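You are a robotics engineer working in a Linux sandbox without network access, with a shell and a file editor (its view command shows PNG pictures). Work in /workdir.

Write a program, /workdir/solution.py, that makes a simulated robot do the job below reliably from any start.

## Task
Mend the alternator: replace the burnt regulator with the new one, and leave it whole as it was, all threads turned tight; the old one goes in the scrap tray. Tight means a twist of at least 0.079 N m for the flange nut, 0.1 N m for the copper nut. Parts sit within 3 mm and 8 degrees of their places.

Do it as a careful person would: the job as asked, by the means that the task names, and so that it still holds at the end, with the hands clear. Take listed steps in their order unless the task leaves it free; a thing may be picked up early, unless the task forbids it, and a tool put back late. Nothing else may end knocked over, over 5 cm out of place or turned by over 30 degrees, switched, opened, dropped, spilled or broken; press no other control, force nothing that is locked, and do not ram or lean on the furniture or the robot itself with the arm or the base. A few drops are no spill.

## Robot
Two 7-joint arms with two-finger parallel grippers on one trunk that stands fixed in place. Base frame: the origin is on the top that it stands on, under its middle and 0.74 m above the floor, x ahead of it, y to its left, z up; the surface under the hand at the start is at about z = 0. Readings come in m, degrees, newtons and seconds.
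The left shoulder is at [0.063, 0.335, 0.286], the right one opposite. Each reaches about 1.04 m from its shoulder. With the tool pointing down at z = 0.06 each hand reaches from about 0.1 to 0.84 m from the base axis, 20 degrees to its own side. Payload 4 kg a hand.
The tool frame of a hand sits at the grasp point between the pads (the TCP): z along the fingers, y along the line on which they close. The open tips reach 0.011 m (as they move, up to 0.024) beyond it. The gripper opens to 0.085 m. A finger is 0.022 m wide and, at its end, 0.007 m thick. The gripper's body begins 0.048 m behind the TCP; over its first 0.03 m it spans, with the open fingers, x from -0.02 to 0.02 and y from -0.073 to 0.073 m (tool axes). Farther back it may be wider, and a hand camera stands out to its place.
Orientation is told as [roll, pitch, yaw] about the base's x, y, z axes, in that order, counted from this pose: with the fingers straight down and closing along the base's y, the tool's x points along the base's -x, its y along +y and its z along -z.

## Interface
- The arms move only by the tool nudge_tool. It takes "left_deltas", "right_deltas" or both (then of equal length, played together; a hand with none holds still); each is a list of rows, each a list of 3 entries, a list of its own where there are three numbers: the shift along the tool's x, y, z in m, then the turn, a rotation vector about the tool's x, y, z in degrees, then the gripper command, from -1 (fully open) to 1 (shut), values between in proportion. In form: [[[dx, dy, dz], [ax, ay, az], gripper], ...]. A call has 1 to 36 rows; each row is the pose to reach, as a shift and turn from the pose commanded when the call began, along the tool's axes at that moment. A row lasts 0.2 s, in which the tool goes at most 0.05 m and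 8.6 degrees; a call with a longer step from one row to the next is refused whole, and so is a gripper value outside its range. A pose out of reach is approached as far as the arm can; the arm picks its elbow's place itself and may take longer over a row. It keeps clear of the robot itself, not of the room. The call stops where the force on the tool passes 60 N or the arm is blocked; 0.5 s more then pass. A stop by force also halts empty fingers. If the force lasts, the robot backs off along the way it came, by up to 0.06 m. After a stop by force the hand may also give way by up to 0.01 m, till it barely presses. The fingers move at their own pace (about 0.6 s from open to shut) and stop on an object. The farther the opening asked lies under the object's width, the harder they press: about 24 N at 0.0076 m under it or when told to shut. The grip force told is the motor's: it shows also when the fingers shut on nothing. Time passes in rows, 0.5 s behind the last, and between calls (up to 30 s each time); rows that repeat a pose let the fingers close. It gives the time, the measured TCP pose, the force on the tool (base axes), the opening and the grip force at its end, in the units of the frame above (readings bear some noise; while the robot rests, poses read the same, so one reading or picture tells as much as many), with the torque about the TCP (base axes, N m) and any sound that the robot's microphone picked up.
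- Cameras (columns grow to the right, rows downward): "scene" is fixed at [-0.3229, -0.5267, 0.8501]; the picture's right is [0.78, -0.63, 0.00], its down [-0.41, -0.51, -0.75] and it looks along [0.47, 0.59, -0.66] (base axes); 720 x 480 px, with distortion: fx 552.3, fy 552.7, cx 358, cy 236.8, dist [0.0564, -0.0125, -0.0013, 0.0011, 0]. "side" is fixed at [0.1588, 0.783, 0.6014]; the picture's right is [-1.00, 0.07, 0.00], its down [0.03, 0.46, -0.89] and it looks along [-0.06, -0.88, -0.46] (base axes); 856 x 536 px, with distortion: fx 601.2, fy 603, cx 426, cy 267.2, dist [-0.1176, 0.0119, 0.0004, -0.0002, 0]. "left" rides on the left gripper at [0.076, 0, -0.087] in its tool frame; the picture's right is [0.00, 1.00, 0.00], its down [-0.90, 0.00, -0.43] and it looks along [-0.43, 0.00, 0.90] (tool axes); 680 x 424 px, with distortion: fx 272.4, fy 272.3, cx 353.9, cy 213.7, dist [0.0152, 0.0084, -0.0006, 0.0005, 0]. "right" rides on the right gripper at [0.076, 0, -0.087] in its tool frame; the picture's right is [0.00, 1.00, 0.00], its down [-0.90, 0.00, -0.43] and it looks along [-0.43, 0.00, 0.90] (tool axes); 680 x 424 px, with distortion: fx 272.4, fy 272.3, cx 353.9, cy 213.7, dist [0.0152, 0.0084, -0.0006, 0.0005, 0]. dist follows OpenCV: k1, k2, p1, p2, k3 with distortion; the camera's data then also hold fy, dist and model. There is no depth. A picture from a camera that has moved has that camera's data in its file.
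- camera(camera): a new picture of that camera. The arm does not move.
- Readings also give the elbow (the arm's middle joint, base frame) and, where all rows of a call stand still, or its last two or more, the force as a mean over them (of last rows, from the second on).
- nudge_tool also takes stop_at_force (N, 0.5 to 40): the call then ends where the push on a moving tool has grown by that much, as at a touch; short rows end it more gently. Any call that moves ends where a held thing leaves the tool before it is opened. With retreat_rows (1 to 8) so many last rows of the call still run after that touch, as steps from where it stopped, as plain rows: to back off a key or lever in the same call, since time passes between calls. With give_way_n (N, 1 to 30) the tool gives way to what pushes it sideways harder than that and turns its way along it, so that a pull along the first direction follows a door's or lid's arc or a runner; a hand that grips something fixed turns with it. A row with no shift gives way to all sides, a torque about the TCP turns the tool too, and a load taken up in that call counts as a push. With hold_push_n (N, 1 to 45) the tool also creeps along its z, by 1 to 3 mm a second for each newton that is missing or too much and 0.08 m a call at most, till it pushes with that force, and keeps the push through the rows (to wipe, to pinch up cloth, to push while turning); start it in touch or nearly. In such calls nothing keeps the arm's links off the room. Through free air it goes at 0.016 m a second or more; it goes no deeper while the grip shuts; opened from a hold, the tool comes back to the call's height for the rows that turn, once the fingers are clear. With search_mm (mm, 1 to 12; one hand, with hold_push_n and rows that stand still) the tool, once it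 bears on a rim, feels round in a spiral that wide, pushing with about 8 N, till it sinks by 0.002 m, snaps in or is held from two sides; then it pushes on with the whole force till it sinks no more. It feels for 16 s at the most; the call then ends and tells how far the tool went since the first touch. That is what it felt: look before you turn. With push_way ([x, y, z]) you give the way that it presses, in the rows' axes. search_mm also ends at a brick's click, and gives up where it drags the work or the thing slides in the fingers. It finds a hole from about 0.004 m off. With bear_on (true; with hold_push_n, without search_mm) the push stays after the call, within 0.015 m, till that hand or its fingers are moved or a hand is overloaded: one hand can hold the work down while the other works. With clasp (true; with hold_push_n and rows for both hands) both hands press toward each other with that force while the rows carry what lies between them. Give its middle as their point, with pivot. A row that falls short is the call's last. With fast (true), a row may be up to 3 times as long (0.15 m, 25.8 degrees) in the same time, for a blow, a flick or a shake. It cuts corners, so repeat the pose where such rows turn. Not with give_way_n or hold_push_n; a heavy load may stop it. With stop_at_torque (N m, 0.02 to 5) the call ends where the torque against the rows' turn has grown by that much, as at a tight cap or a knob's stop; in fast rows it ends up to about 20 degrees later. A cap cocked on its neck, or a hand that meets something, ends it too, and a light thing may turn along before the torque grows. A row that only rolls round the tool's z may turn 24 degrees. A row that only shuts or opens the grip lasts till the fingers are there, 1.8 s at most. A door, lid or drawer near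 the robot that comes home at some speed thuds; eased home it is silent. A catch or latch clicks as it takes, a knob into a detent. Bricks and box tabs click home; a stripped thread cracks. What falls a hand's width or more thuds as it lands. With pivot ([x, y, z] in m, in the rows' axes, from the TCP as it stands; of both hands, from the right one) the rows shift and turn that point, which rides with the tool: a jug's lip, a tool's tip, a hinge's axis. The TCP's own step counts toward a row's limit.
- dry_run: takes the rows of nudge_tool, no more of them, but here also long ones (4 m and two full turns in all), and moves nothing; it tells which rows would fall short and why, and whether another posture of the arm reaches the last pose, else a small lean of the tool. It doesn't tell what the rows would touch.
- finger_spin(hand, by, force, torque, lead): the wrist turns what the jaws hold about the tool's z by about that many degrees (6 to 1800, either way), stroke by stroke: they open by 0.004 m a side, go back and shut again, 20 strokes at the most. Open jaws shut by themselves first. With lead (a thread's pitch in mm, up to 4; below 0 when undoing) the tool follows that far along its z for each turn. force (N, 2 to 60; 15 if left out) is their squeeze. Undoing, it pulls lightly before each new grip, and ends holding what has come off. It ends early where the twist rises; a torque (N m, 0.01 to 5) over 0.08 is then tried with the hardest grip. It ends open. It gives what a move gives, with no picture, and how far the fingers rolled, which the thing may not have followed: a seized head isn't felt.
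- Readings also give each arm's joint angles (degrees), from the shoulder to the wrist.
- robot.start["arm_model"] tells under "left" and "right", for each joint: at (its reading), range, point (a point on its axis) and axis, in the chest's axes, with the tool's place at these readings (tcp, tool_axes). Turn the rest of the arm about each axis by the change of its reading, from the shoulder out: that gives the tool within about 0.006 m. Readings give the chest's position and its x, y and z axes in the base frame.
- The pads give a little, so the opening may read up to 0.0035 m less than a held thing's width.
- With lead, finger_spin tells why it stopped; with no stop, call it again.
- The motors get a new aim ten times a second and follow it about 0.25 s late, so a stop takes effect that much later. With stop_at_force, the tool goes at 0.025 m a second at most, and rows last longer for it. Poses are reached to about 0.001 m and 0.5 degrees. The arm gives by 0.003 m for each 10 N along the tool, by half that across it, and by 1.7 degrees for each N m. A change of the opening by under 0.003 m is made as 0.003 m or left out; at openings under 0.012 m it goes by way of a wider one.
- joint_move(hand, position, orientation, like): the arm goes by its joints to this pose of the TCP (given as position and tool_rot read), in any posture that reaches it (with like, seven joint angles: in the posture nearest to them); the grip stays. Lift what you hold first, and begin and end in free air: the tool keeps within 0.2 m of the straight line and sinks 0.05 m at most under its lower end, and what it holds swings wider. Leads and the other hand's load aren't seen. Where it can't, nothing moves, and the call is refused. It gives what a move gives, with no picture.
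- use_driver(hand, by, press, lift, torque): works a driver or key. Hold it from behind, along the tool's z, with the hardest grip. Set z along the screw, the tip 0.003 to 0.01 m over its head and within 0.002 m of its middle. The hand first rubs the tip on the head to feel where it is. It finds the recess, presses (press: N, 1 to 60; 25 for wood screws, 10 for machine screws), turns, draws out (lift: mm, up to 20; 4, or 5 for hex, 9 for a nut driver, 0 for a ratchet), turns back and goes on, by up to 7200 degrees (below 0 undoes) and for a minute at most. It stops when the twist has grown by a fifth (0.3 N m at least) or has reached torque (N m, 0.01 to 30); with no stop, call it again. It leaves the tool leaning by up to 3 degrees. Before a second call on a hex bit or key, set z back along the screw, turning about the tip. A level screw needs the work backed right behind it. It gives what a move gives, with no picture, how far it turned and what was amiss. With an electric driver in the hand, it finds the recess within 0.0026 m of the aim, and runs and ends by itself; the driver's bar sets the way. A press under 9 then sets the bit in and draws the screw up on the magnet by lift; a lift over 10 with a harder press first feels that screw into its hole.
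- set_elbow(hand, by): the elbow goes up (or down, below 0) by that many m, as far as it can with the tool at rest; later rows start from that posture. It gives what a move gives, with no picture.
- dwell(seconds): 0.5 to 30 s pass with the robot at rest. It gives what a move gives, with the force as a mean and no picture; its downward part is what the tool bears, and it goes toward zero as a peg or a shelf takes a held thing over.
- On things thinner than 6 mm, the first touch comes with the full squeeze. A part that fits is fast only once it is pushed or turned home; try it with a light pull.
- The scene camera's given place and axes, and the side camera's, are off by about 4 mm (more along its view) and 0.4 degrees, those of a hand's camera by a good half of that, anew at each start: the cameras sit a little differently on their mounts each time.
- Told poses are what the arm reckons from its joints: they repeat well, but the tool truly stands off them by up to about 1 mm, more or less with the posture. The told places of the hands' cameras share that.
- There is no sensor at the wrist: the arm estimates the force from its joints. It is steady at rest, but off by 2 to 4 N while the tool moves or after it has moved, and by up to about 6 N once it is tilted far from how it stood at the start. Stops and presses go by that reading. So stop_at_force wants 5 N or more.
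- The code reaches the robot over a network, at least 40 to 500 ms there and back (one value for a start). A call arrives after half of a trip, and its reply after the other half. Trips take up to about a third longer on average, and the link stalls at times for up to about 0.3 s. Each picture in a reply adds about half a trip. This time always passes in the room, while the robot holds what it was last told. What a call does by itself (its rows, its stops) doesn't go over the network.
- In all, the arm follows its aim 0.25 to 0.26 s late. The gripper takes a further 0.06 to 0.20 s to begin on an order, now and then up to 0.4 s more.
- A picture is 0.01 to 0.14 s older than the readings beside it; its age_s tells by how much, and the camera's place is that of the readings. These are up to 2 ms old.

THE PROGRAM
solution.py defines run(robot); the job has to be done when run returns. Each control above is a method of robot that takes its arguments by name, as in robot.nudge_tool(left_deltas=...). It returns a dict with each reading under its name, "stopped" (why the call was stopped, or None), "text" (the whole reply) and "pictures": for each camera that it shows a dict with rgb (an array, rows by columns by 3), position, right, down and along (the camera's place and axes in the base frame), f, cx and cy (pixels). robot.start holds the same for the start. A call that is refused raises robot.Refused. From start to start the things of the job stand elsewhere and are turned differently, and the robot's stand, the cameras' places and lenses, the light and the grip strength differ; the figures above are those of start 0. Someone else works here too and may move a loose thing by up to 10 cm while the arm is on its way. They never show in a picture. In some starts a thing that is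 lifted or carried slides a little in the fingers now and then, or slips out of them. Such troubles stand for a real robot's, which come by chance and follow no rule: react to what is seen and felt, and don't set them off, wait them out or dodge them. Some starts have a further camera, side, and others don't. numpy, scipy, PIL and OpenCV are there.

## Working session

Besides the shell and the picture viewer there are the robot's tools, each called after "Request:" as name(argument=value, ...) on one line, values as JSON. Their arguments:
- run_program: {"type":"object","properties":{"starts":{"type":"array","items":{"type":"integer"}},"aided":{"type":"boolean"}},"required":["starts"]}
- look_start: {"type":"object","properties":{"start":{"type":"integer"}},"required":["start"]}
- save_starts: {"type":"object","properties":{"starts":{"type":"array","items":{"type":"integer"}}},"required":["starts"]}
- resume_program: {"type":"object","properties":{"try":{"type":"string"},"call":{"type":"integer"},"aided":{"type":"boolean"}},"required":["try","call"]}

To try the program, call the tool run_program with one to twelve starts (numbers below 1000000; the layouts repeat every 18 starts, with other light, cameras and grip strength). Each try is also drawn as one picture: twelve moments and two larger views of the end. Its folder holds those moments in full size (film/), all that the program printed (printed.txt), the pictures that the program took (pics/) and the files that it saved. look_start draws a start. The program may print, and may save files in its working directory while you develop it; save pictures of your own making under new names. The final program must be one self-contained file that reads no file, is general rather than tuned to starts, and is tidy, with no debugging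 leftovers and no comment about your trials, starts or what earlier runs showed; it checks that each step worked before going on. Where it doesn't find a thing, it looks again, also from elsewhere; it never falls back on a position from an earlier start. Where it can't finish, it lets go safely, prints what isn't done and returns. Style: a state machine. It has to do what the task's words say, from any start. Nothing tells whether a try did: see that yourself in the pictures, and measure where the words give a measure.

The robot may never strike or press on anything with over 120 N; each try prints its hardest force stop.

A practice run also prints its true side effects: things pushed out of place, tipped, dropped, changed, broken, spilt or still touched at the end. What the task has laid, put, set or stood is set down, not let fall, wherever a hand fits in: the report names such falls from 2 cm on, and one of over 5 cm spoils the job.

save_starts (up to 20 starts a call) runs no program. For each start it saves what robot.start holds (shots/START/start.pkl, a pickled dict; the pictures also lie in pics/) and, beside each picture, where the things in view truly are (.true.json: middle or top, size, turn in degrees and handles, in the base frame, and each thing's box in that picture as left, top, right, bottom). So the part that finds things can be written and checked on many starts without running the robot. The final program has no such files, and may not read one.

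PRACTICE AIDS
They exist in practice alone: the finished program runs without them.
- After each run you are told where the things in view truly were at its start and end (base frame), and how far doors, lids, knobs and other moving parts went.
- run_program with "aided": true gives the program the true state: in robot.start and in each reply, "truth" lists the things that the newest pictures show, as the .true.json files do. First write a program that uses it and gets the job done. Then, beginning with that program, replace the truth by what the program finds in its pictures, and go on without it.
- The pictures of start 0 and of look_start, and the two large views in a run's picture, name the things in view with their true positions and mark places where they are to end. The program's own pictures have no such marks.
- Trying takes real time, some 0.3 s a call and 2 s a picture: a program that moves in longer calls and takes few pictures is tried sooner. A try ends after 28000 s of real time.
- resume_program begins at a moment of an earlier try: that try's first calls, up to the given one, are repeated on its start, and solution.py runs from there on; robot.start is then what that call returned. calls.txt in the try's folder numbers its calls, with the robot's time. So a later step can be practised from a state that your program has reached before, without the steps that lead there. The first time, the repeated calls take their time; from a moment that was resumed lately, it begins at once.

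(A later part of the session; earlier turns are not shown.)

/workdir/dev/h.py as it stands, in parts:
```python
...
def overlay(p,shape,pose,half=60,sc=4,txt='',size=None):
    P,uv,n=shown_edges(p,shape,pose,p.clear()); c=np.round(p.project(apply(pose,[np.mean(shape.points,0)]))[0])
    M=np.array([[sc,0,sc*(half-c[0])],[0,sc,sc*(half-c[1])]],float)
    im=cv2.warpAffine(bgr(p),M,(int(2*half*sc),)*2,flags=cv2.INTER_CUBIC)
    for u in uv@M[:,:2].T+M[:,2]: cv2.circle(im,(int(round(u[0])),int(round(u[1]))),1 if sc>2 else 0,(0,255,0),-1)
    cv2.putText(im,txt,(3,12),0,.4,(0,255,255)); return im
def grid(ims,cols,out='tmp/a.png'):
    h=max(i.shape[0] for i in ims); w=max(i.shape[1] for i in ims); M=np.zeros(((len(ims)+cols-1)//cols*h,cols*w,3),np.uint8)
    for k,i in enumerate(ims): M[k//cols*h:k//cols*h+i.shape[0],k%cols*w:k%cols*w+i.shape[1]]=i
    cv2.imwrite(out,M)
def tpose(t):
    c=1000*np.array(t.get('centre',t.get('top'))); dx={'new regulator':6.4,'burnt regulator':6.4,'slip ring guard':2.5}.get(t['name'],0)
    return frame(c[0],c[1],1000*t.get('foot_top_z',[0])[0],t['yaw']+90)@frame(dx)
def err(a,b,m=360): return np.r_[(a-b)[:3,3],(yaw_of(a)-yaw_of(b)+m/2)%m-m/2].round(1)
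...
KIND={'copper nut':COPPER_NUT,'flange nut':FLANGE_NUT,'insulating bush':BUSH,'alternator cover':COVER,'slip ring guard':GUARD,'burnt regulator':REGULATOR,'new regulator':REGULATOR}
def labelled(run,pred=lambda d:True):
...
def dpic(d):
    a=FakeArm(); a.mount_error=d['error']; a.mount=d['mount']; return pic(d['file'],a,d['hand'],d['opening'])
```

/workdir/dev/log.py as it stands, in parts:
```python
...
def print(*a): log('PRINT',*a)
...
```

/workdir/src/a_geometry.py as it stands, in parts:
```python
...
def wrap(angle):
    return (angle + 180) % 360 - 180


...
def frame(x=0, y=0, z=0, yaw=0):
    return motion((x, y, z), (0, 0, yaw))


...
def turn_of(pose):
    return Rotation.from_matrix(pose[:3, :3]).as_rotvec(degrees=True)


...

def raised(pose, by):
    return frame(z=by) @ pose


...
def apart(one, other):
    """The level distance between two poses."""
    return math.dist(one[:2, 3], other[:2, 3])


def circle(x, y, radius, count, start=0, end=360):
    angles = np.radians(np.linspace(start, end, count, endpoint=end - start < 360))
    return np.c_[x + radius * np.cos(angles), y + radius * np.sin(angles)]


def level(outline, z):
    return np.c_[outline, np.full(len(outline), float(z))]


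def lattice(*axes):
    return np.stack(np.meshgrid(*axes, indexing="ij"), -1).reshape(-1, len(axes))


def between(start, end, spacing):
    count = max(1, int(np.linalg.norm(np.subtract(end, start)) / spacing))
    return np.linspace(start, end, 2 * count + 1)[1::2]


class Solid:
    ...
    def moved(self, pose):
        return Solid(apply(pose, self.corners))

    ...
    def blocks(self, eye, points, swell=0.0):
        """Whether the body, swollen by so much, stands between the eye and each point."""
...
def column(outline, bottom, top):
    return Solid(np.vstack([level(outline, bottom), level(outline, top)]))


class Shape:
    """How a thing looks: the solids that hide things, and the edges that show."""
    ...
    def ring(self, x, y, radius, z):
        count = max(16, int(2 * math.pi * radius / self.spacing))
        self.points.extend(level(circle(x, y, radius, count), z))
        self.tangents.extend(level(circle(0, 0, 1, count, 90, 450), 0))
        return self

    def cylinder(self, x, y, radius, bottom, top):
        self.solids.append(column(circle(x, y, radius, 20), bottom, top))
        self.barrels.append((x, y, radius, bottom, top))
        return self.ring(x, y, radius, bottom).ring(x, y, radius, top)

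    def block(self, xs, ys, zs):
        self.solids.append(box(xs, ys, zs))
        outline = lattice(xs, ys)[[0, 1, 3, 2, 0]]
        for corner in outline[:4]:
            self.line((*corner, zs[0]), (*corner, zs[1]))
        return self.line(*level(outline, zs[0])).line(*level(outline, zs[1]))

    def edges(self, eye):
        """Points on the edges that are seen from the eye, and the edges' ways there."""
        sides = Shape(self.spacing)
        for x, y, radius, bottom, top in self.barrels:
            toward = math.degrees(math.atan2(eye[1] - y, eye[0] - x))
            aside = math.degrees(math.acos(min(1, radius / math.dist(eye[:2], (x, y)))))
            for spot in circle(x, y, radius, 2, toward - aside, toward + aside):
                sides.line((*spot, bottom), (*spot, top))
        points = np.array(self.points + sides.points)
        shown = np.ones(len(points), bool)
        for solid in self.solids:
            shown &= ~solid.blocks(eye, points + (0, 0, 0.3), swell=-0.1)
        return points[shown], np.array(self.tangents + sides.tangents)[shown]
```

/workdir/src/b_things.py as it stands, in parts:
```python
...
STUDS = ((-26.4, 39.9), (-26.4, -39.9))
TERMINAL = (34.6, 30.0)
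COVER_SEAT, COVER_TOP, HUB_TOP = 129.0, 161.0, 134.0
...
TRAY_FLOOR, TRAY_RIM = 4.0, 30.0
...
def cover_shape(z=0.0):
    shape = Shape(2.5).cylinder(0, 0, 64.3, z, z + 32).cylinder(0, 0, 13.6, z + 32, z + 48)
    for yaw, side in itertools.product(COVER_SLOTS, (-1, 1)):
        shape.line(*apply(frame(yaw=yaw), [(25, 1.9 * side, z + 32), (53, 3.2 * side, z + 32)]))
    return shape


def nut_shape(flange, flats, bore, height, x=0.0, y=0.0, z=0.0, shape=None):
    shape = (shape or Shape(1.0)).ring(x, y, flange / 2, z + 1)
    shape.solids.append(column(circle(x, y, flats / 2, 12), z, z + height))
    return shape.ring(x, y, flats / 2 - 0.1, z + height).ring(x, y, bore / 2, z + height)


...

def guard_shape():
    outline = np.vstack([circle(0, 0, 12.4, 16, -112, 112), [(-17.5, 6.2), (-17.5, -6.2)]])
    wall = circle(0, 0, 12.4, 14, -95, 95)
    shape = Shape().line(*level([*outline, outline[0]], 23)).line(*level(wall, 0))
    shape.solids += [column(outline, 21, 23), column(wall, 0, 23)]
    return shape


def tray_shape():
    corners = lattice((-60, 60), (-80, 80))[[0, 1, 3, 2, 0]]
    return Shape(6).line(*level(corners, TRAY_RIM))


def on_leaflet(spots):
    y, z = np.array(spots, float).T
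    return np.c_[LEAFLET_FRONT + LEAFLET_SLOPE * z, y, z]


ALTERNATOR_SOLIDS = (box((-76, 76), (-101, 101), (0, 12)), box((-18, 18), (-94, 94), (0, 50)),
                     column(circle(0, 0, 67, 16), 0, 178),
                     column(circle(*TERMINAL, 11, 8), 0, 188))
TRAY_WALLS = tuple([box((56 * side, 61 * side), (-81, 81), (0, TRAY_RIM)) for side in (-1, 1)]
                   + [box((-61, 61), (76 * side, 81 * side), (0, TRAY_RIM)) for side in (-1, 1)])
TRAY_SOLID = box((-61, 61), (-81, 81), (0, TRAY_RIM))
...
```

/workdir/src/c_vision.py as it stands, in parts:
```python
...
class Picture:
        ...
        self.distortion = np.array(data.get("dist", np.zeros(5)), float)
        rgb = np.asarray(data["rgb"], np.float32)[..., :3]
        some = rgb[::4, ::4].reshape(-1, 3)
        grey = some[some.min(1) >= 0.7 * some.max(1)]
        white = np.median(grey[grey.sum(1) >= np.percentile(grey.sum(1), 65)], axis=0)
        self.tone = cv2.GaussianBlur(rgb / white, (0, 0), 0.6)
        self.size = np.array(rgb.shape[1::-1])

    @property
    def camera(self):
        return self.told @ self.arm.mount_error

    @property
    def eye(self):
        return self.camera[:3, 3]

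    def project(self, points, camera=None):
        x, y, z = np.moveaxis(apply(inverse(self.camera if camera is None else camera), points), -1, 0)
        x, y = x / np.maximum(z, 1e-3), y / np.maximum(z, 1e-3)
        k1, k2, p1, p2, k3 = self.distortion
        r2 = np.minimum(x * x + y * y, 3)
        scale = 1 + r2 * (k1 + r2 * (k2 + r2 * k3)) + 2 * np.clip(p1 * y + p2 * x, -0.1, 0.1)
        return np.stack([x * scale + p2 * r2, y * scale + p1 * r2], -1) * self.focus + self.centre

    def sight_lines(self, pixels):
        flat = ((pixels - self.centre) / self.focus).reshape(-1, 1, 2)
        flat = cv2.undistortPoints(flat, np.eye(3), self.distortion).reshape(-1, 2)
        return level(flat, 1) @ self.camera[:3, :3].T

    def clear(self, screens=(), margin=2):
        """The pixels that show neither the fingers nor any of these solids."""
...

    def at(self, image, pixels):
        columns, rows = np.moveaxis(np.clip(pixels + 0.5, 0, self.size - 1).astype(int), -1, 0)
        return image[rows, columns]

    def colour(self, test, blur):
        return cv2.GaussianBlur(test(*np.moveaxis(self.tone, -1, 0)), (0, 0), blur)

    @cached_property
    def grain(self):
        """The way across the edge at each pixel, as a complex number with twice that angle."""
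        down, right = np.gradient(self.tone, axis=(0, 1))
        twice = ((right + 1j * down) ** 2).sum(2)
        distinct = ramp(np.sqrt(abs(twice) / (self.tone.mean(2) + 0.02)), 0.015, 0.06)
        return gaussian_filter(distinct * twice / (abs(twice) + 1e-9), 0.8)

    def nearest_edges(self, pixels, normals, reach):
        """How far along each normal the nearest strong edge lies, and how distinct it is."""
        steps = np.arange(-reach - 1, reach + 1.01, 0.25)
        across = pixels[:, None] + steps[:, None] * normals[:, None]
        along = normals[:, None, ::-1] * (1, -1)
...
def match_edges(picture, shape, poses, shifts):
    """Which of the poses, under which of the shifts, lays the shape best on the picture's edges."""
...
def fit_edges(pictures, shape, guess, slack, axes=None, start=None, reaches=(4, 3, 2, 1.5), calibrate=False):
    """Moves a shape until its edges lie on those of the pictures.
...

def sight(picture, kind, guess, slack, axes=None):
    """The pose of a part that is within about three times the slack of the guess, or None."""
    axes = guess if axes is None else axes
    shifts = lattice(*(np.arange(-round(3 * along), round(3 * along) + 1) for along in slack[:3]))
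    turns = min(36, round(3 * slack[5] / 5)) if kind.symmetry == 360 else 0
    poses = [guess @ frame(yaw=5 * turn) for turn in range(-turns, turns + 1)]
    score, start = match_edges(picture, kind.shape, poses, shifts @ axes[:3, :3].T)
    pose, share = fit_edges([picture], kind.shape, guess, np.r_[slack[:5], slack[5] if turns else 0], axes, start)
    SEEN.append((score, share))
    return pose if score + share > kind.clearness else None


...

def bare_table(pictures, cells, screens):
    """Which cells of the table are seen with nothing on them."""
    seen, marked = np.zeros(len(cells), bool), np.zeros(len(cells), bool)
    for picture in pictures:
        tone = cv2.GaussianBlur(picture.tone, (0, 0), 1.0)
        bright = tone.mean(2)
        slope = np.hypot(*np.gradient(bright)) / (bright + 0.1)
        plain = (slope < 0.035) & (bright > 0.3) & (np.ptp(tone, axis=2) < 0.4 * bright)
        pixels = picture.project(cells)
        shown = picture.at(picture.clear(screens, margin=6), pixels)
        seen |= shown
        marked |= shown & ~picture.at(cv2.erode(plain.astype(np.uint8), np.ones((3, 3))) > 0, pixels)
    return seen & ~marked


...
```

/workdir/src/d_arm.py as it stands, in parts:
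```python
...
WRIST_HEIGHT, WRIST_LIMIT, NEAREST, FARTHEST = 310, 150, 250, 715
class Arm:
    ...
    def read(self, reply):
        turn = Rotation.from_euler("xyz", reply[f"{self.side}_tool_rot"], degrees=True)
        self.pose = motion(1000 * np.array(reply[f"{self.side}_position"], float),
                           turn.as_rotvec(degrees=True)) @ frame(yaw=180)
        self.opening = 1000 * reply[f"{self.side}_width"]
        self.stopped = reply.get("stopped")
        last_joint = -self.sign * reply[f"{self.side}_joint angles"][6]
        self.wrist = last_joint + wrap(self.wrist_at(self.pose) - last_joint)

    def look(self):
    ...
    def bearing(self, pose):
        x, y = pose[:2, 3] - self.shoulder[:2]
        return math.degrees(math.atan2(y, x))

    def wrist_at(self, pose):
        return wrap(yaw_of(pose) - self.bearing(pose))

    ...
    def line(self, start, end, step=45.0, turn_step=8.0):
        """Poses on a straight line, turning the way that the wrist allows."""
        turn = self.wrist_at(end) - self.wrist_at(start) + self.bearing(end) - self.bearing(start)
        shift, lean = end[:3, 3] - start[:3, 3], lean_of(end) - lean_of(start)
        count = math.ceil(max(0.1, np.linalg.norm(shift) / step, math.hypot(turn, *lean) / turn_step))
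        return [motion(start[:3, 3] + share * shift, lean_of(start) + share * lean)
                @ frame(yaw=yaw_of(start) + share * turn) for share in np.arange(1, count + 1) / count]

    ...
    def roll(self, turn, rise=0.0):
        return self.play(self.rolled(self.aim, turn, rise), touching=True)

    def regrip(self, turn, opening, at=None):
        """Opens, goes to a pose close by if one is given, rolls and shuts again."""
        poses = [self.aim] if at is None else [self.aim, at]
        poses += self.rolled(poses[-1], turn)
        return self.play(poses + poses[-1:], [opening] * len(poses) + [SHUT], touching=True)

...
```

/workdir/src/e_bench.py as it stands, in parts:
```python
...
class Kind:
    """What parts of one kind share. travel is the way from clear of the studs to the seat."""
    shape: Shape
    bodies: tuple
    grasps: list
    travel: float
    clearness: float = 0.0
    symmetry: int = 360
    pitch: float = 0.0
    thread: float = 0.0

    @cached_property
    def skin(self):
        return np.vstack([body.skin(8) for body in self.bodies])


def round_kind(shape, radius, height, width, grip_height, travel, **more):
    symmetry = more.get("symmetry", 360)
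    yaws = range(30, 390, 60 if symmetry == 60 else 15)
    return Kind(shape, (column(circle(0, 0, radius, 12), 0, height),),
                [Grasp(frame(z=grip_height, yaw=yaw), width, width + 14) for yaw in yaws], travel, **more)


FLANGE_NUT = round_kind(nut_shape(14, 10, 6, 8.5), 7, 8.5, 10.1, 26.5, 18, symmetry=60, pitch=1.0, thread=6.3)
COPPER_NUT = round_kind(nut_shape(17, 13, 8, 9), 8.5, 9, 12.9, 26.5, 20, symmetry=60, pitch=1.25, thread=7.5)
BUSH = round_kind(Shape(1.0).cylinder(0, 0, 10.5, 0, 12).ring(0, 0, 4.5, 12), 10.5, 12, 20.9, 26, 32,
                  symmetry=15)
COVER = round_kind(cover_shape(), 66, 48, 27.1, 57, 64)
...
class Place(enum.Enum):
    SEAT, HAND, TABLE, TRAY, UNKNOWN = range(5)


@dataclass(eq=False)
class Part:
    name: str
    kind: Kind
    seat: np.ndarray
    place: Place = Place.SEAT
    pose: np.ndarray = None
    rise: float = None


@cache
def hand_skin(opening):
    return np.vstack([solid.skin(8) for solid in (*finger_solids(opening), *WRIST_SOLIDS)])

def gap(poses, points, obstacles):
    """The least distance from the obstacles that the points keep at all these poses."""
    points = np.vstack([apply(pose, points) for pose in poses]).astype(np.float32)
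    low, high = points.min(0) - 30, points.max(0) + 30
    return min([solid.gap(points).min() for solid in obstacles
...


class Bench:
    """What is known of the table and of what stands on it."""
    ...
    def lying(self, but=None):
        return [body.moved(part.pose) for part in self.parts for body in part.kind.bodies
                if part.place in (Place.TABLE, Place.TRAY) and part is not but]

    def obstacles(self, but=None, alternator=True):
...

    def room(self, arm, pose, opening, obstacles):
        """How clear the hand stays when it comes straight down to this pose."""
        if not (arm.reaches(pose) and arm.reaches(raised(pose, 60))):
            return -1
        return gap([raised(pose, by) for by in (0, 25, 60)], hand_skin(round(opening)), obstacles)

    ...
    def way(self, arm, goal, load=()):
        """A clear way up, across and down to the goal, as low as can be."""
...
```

```bash
cd /workdir; python3 - <<'E'
s=open('src/b_things.py').read()
a=s.index('def nut_shape'); b=s.index('def guard_shape')
s=s[:a]+'''def nut_shape(flange, flats, bore, x=0.0, y=0.0, z=0.0, shape=None):
    shape = (shape or Shape(1.0)).ring(x, y, flange / 2, z + 0.6)
    shape.solids.append(column(circle(x, y, flats / 2, 12), z, z + 8.8))
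    return shape.ring(x, y, flats / 2 - 0.1, z + 8.8).ring(x, y, bore / 2 + 0.15, z + 8.8)


def bush_shape():
    return Shape(1.0).cylinder(0, 0, 10.4, 0, 11.7).ring(0, 0, 4.4, 11.7)


def whole_shape():
    """The alternator's top with all parts on it."""
    shape = cover_shape(COVER_SEAT).cylinder(*TERMINAL, 10.4, COVER_TOP, COVER_TOP + 11.7)
    for stud in STUDS:
        nut_shape(14, 10, 6, *stud, COVER_TOP, shape)
    return nut_shape(17, 13, 8, *TERMINAL, COVER_TOP + 12, shape)


def regulator_shape():
    shape = (Shape().block((-17.6, 8.4), (-21.6, 21.6), (0, 16.3))
             .block((-29, -16), (-10.5, 10.5), (2, 13))
             .block((8.6, 16.5), (-7, 7), (2, 18))
             .block((-4.8, 4.8), (-34, 34), (0, 8.8)))
    for _, y in STUDS:
        shape.cylinder(0, y, 6.4, 0, 24).ring(0, y, 3.5, 24)
    for y in np.arange(-3, 4) * 6.0:
        shape.line(*level(rectangle((-16, 6.5), (y - 0.8, y + 0.8)), 21.6))
    return shape


'''+s[b:]
a=s.index('def tray_shape'); b=s.index('def on_leaflet')
s=s[:a]+s[b:]
s=s.replace('''TRAY_WALLS =''','''TOP_SOLIDS = (*(column(circle(*stud, 7, 8), 0, 173) for stud in STUDS),
              column(circle(*TERMINAL, 11, 8), 0, 188), column(circle(0, 0, 14, 8), 0, 177))
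TRAY_WALLS =''')
open('src/b_things.py','w').write(s)

s=open('src/a_geometry.py').read()
s=s.replace('''def between(''','''def rectangle(xs, ys):
    return lattice(xs, ys)[[0, 1, 3, 2, 0]]


def between(''').replace("outline = lattice(xs, ys)[[0, 1, 3, 2, 0]]","outline = rectangle(xs, ys)")
s=s.replace('''def raised(''','''def angle_of(pose):
    return float(np.linalg.norm(turn_of(pose)))


def raised(''')
s=s.replace('''    def edges(self, eye):''','''    @cached_property
    def radius(self):
        return np.linalg.norm(np.array(self.points)[:, :2], axis=1).max()

    def edges(self, eye):''')
open('src/a_geometry.py','w').write(s)

s=open('src/c_vision.py').read()
s=s.replace('''    def sight_lines(''','''    def pixel_at(self, pose):
        """How wide a pixel is at this pose."""
        return math.dist(self.eye, pose[:3, 3]) / self.focus[0]

    def sight_lines(''')
a=s.index('def sight('); b=s.index('def bare_table(')
s=s[:a]+'''def steps_within(reach, step):
    return step * np.arange(-round(reach / step), round(reach / step) + 1)


def turned_ways(picture, kind, pose, reach):
    """The pose, turned by up to so much, in steps that the picture tells apart."""
    step = math.degrees(2.5 * picture.pixel_at(pose) / kind.shape.radius)
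    return [pose @ frame(yaw=yaw) for yaw in steps_within(0 if kind.round else min(reach, 180), step)]


def sight(picture, kind, guess, slack, axes=None):
    """The pose of a part that is within about three times the slack of the guess, or None."""
    axes = guess if axes is None else axes
    shifts = lattice(*(steps_within(3 * along, 1.6 * picture.pixel_at(guess)) for along in slack[:3]))
    poses = turned_ways(picture, kind, guess, 3 * slack[5])
    score, start = match_edges(picture, kind.shape, poses, shifts @ axes[:3, :3].T)
    slack = np.r_[slack[:5], 0 if kind.round else slack[5]]
    pose, share = fit_edges([picture], kind.shape, guess, slack, axes, start)
    SEEN.append((score, share))
    return pose if score + share > 0.85 else None


def scan(picture, kind, places):
    """Poses at which something like a part shows, among these places, the likeliest first."""
    busy = picture.clear() & (cv2.blur(abs(picture.grain), (15, 15)) > 0.08)
    places, found = places[picture.at(busy, picture.project(places + (0, 0, 8)))], []
    tiles = np.unique(places // (48, 48, 80), axis=0, return_inverse=True)[1].ravel()
    for tile in np.unique(tiles):
        some = places[tiles == tile]
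        poses = turned_ways(picture, kind, frame(*some[0]), 180)
        found.append(match_edges(picture, kind.shape, poses, some - some[0]))
    SEEN.append(sorted([round(f[0], 2) for f in found])[::-1][:4])
    return [pose for score, pose in sorted(found, key=lambda match: -match[0]) if score > 0.25]


SEEN = []


'''+s[b:]
open('src/c_vision.py','w').write(s)

s=open('src/d_arm.py').read()
s=s.replace('''        last_joint = -self.sign * reply[f"{self.side}_joint angles"][6]
        self.wrist = last_joint + wrap(self.wrist_at(self.pose) - last_joint)
''','''        self.joints = np.array(reply[f"{self.side}_joint angles"], float)
        last_joint = -self.sign * self.joints[6]
        self.wrist = last_joint + wrap(self.wrist_at(self.pose) - last_joint)
''')
s=s.replace('''    def regrip(''','''    def unwind_wrist(self):
        if abs(self.wrist) > WRIST_LIMIT + 1:
            self.roll(math.copysign(WRIST_LIMIT - 5, self.wrist) - self.wrist)

    @property
    def twisted(self):
        """Whether the joints along the arm have wound up toward their ends."""
        return np.abs(self.joints[[0, 2, 4]]).max() > 135

    def untwist(self):
        """Takes the posture with the elbow up and those joints near their middles."""
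        half = self.sign * self.bearing(self.aim) / 2
        turn = Rotation.from_matrix((self.aim @ frame(yaw=180))[:3, :3]).as_euler("xyz", degrees=True)
        self.read(self.robot.joint_move(
            hand=self.side, position=(self.aim[:3, 3] / 1000).tolist(), orientation=turn.tolist(),
            like=[-half, 5, half, 80, 0, 95, -self.sign * self.wrist]))
        self.aim = self.pose

    def regrip(''')
open('src/d_arm.py','w').write(s)

s=open('src/e_bench.py').read()
s=s.replace("    clearness: float = 0.0\n","")
s=s.replace('''    @cached_property
    def skin(self):''','''    @property
    def round(self):
        """Whether it may sit on its stud turned any way."""
        return self.symmetry < 360

    @cached_property
    def skin(self):''')
s=s.replace("nut_shape(14, 10, 6, 8.5)","nut_shape(14, 10, 6)").replace("nut_shape(17, 13, 8, 9)","nut_shape(17, 13, 8)")
s=s.replace('''round_kind(Shape(1.0).cylinder(0, 0, 10.5, 0, 12).ring(0, 0, 4.5, 12), 10.5, 12, 20.9, 26, 32,
                  symmetry=15)''','round_kind(bush_shape(), 10.5, 12, 20.9, 26, 32, symmetry=15)')
s=s.replace("SEAT, HAND, TABLE, TRAY, UNKNOWN","SEAT, HAND, LOOSE, TRAY, UNKNOWN").replace("Place.TABLE","Place.LOOSE")
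s=s.replace('''class Part:
    name: str''','''class Part:
    """seat is in the alternator's frame. rise is how far a nut that is not tight stands above it."""
    name: str''')
s=s.replace('''    rise: float = None
''','''    rise: float = None

    @property
    def on_alternator(self):
        return self.place is Place.SEAT or self.place is Place.LOOSE and self.pose[2, 3] > 100
''')
s=s.replace('''    def room(self,''','''    def ground(self, part, eye, top):
        """Places in view on which a lost part may lie, with the alternator's top so high."""
        places = level(lattice(np.arange(self.XS[0], self.XS[-1], 2), np.arange(self.YS[0], self.YS[-1], 2)), 0)
        places = places[np.linalg.norm(places[:, :2] - eye[:2], axis=1) < 1.2 * eye[2]].astype(np.float32)
        plate, _, body, _ = (solid.moved(self.alternator) for solid in ALTERNATOR_SOLIDS)
        for solid, z in ((TRAY_SOLID.moved(self.tray), TRAY_FLOOR), (plate, 12), (body, top)):
            places[solid.gap(places + (0, 0, 1)) < 0, 2] = z
        for solid in self.obstacles(but=part):
            hidden = solid.blocks(eye, places + (0, 0, 8), swell=-1) & (places[:, 2] < top)
            places = places[~hidden]
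        for solid in self.lying(but=part) + [solid.moved(self.alternator) for solid in TOP_SOLIDS]:
            places = places[solid.gap(places + (0, 0, 4)) > 0]
        return places

    def room(self,''')
open('src/e_bench.py','w').write(s)
E
python3 dev/v8.py 'runs/01[56]_*' 2>&1 | tail -32
cat > dev/v11.py <<'E'
exec(open('dev/h.py').read())
# scan test: in pictures taken from the alternator, find the parts that lie about
R=collections.defaultdict(list)
for run in sorted(glob.glob(sys.argv[1])):
  if not os.path.exists(run+'/pics.pkl'): continue
  for d in labelled(run,lambda d:d['state']=='FIT' and d['place']=='SEAT' and d['part']=='new regulator'):
    p=dpic(d); parts=[Part(t['name'],KIND[t['name']],None,Place.LOOSE,tpose(t)) for t in d['truth'] if t['name'] in KIND and t['centre'][2]<0.05]
    b=Bench(parts); b.alternator,b.leaflet,b.tray=d['alt'],d['leaflet'],d['tray']
    for part in parts:
      t0=time.time(); G=b.ground(part,p.eye,134)
      if np.linalg.norm(G[:,:2]-part.pose[:2,3],axis=1).min()>3 or not p.at(p.clear(),p.project(part.pose[None,:3,3]))[0]: continue
      F=scan(p,part.kind,G); rank=[i for i,f in enumerate(F) if apart(f,part.pose)<6]
      print(run[9:],part.name,'rank',rank[:1],len(F),[float(x) for x in SEEN[-1]],rank and err(F[rank[0]],part.pose),round(p.pixel_at(part.pose),1),round(time.time()-t0,1),flush=True)
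E
timeout 500 python3 dev/v11.py 'runs/016_start[45][0459]'
```

```text
start40 231 alternator cover [-0.7  0.1  0.3] [0.2 0.5 2.9] true 0 3.1
start40 274 alternator cover [-0.7  0.3  0.5] [0.4 0.2 3.5] true 0 2.9
start40 277 alternator cover [-0.7  0.3  0.4] [0.4 0.3 3.5] true 1 3.0
start40 320 alternator cover [-0.8  0.  -0.2] [0.1 0.1 4.1] true 0 4.1
start40 323 alternator cover [-0.9  0.  -0.3] [0.  0.2 4.2] true 0 4.1
start40 366 alternator cover [-0.9  0.4 -0.1] [ 0.6 -0.   5.1] true 0 5.0
start40 369 alternator cover [-0.9  0.1 -2.3] [ 0.2 -0.2  6.5] true 0 7.0
start45 209 slip ring guard [-0.   0.2 -0.7] [ 0.3 -0.5 -2.2] true 0 -2.9
start45 212 slip ring guard [-0.2  0.2  0.1] [ 0.2 -0.2 -4.7] true 0 -7.7
start47 216 new regulator [-0.7 -0.  -2.1] [-0.   4.1 -0. ] true 4 0.3
start50 209 slip ring guard [-1.4  0.  -0.5] [-0.1  0.2 -2.4] true 0 -2.9
start50 212 slip ring guard [-0.6  0.1  1.1] [ 0.3  0.8 -1.1] true 0 -2.8
('alternator cover', 'HAND') 36 mean [-0.3  0.  -0.2  0.   0.2  0.1] sd [0.7 0.3 0.6 0.3 0.2 0.3] min [0.67 0.56] 1.37
('alternator cover', 'SEAT') 9 mean [ 0.1 -0.2 -0.1  0.  -0.1  0.1] sd [0.4 0.4 0.2 0.2 0.1 0.2] min [0.73 0.82] 1.55
('burnt regulator', 'HAND') 10 mean [-0.1  0.1  0.1 -0.1 -0.1  0.2] sd [0.5 0.1 0.3 0.1 0.4 0.2] min [0.62 0.66] 1.31
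('copper nut', 'HAND') 25 mean [-0.2  0.   0.4  0.  -0.  -0. ] sd [0.4 0.1 0.5 0.  0.  0. ] min [0.43 0.72] 1.17
('copper nut', 'SEAT') 7 mean [-0.1 -0.1  1.3  0.   0.   0. ] sd [0.1 0.2 0.7 0.  0.  0. ] min [0.55 0.66] 1.22
('flange nut', 'HAND') 52 mean [-0.1  0.  -0.5 -0.  -0.  -0. ] sd [0.5 0.1 0.5 0.  0.  0. ] min [0.43 0.51] 1.06
('flange nut', 'SEAT') 16 mean [ 0.  -0.   0.6  0.   0.   0. ] sd [0.4 0.4 0.9 0.  0.  0. ] min [0.67 0.91] 1.62
('insulating bush', 'HAND') 24 mean [-0.6  0.  -0.2 -0.   0.   0. ] sd [0.6 0.1 0.3 0.  0.  0. ] min [0.62 0.56] 1.2
('insulating bush', 'SEAT') 7 mean [0.1 0.  1.2 0.  0.  0. ] sd [0.2 0.2 0.9 0.  0.  0. ] min [0.78 0.82] 1.61
('new regulator', 'HAND') 21 mean [ 0.   0.1  0.1 -0.1  0.5  0. ] sd [0.5 0.1 0.6 0.3 1.1 0.3] min [0.61 0.68] 1.32
('new regulator', 'SEAT') 10 mean [ 0.  -0.2  0.3  0.4 -0.2  0.1] sd [0.7 0.7 0.5 0.6 0.7 0.3] min [0.47 0.78] 1.32
('slip ring guard', 'HAND') 30 mean [-0.2  0.1  0.3  0.1  0.1 -0.3] sd [0.6 0.1 1.2 0.3 0.5 1.5] min [0.45 0.73] 1.18
('slip ring guard', 'SEAT') 10 mean [-0.   0.   0.5  0.1 -0.   0.5] sd [0.4 0.4 0.6 0.5 1.  0.6] min [0.67 0.78] 1.51
neg slip ring guard [0.5  0.79] 1.25
neg alternator cover [0.29 0.26] 0.51
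neg flange nut [0.37 0.4 ] 0.73
neg insulating bush [0.19 0.38] 0.53
neg copper nut [0.49 0.49] 0.98
start40 burnt regulator rank [0] 10 [0.58, 0.47, 0.35, 0.3] [ 1.  -0.6  0.  -0.8] 1.3 18.5
start44 alternator cover rank [0] 6 [0.71, 0.32, 0.31, 0.28] [ 1.   0.   0.  -0.5] 1.5 23.4
start44 burnt regulator rank [1] 13 [0.53, 0.52, 0.33, 0.3] [ 1.5 -1.8  0.  -0.6] 1.6 21.9
start45 burnt regulator rank [1] 17 [0.6, 0.44, 0.31, 0.31] [ 0.  -0.9  0.   3.9] 1.4 19.2
start49 slip ring guard rank [] 24 [0.49, 0.49, 0.46, 0.45] [] 1.5 2.4
start50 slip ring guard rank [0] 22 [0.69, 0.48, 0.48, 0.46] [ 0.1  1.5  0.  -1.6] 1.4 2.3
start50 burnt regulator rank [0] 4 [0.58, 0.49, 0.31, 0.29] [-0.3  1.3  0.   0.5] 1.2 16.2
```

```bash
cd /workdir; cat > dev/v11.py <<'E'
exec(open('dev/h.py').read())
R=collections.defaultdict(list); ims=[]
for run in sorted(glob.glob(sys.argv[1])):
  if not os.path.exists(run+'/pics.pkl'): continue
  D=[d for d in labelled(run,lambda d:d['place']=='SEAT' and d['n']<400 and d['part']!='copper nut')]
  for d in D:
    p=dpic(d); parts=[Part(t['name'],KIND[t['name']],None,Place.LOOSE,tpose(t)) for t in d['truth'] if t['name'] in KIND]
    b=Bench(parts); b.alternator,b.leaflet,b.tray=d['alt'],d['leaflet'],d['tray']
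    for part in parts:
      if part.kind in(COVER,REGULATOR) or part.pose[2,3]>20: continue
      if not p.at(p.clear(margin=8),p.project(part.pose[None,:3,3]))[0]: continue
      t0=time.time(); G=b.ground(part,p.eye,134 if d['part'] in('new regulator','slip ring guard') else 161)
      if np.linalg.norm(G[:,:2]-part.pose[:2,3],axis=1).min()>2: continue
      F=scan(p,part.kind,G); rank=[i for i,f in enumerate(F) if apart(f,part.pose)<6]
      R[part.name].append(rank[0] if rank else -1)
      if rank[:1]!=[0]:
        print(run[9:],d['n'],part.name,'rank',rank[:1],len(F),[float(x) for x in SEEN[-1]],round(p.pixel_at(part.pose),1),F[0][:3,3].round(),flush=True)
        ims+=[overlay(p,part.kind.shape,part.pose,25,4,'true'),overlay(p,part.kind.shape,F[0],25,4,'best')]
for n,v in R.items(): print(n,v)
grid(ims[:32],8)
E
timeout 570 python3 dev/v11.py 'runs/01[56]_*' | tail -40
```

```text
start38 240 flange nut rank [2] 8 [0.75, 0.74, 0.53, 0.52] 1.4 [262.  38.  12.]
start38 258 flange nut rank [3] 4 [0.81, 0.79, 0.53, 0.37] 1.6 [260.  36.  12.]
start52 216 flange nut rank [6] 9 [0.54, 0.54, 0.46, 0.38] 1.3 [190.  62. 134.]
start52 234 flange nut rank [] 9 [0.81, 0.78, 0.53, 0.46] 1.4 [212. 156.  12.]
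start52 234 flange nut rank [6] 11 [0.81, 0.78, 0.53, 0.46] 1.4 [212. 156.  12.]
start52 252 flange nut rank [2] 5 [0.8, 0.77, 0.68, 0.44] 1.2 [212. -14.  12.]
start52 252 flange nut rank [2] 6 [0.8, 0.77, 0.59, 0.38] 1.3 [212. -14.  12.]
start52 252 copper nut rank [1] 7 [0.75, 0.73, 0.72, 0.63] 1.4 [ 94. -14.  12.]
start39 218 flange nut rank [2] 10 [0.81, 0.78, 0.53, 0.48] 1.5 [262. 204.  12.]
start39 218 flange nut rank [2] 10 [0.81, 0.78, 0.49, 0.48] 1.6 [262. 204.  12.]
start39 236 flange nut rank [2] 5 [0.8, 0.76, 0.55, 0.53] 1.4 [260.  34.  12.]
start39 277 flange nut rank [3] 6 [0.83, 0.79, 0.56, 0.52] 1.4 [260.  34.  12.]
start39 335 copper nut rank [1] 7 [0.79, 0.77, 0.73, 0.32] 1.4 [262. 204.  12.]
start44 218 flange nut rank [2] 12 [0.76, 0.68, 0.57, 0.44] 1.2 [262.  36.  12.]
start44 218 flange nut rank [2] 13 [0.76, 0.68, 0.52, 0.52] 1.1 [262.  36.  12.]
start44 236 flange nut rank [2] 4 [0.79, 0.76, 0.6, 0.46] 1.3 [260.  34.  12.]
start44 236 flange nut rank [2] 6 [0.79, 0.76, 0.57, 0.57] 1.2 [260.  34.  12.]
start44 276 flange nut rank [2] 6 [0.77, 0.76, 0.59, 0.54] 1.3 [260.  34.  12.]
start45 218 flange nut rank [2] 9 [0.79, 0.76, 0.62, 0.49] 1.5 [210. -14.  12.]
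start45 218 copper nut rank [1] 12 [0.76, 0.76, 0.73, 0.58] 1.4 [210. 152.  12.]
start47 240 flange nut rank [2] 10 [0.72, 0.66, 0.54, 0.47] 1.2 [262. 202.  12.]
start47 240 flange nut rank [2] 10 [0.72, 0.66, 0.6, 0.47] 1.5 [262. 202.  12.]
start49 208 slip ring guard rank [] 23 [0.49, 0.49, 0.46, 0.45] 1.5 [ 44. -98.   0.]
start49 226 flange nut rank [2] 11 [0.73, 0.72, 0.54, 0.48] 1.2 [262. 154.  12.]
start49 226 flange nut rank [2] 11 [0.73, 0.72, 0.61, 0.48] 1.1 [262. 154.  12.]
start49 244 flange nut rank [3] 5 [0.75, 0.65, 0.6, 0.54] 1.3 [262. -16.  12.]
start49 244 flange nut rank [1] 5 [0.75, 0.68, 0.65, 0.6] 1.2 [262. -16.  12.]
start49 283 flange nut rank [3] 5 [0.73, 0.64, 0.62, 0.56] 1.4 [262. -16.  12.]
start50 218 flange nut rank [2] 6 [0.73, 0.62, 0.58, 0.44] 1.1 [210. 204.  12.]
start50 236 flange nut rank [2] 5 [0.69, 0.62, 0.44, 0.38] 1.3 [210.  36.  12.]
start50 236 flange nut rank [2] 4 [0.69, 0.62, 0.56, 0.36] 1.2 [210.  36.  12.]
start50 274 flange nut rank [2] 6 [0.76, 0.67, 0.54, 0.4] 1.3 [210.  34.  12.]
start53 227 flange nut rank [2] 8 [0.75, 0.69, 0.58, 0.49] 1.3 [262. 102.  12.]
start53 227 flange nut rank [2] 8 [0.75, 0.69, 0.5, 0.49] 1.2 [262. 102.  12.]
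start53 245 flange nut rank [3] 6 [0.74, 0.73, 0.52, 0.49] 1.5 [142. -66.  12.]
start53 283 flange nut rank [3] 7 [0.78, 0.7, 0.64, 0.43] 1.5 [262. -66.  12.]
insulating bush [0, 0, 0, 0, 0, 0, 0, 0, 0, 0, 0, 0, 0, 0, 0, 0, 0, 0]
flange nut [2, 2, 2, 3, 6, -1, 6, 2, 2, 0, 0, 2, 2, 2, 3, 2, 2, 2, 2, 2, 2, 2, 2, 2, 2, 3, 1, 3, 2, 2, 2, 2, 2, 2, 3, 3]
copper nut [1, 0, 0, 1, 0, 0, 0, 0, 0, 1, 0, 0, 0, 0, 1, 0, 0, 0, 0, 0, 0, 0, 0, 0]
slip ring guard [0, 0, -1, 0]
```

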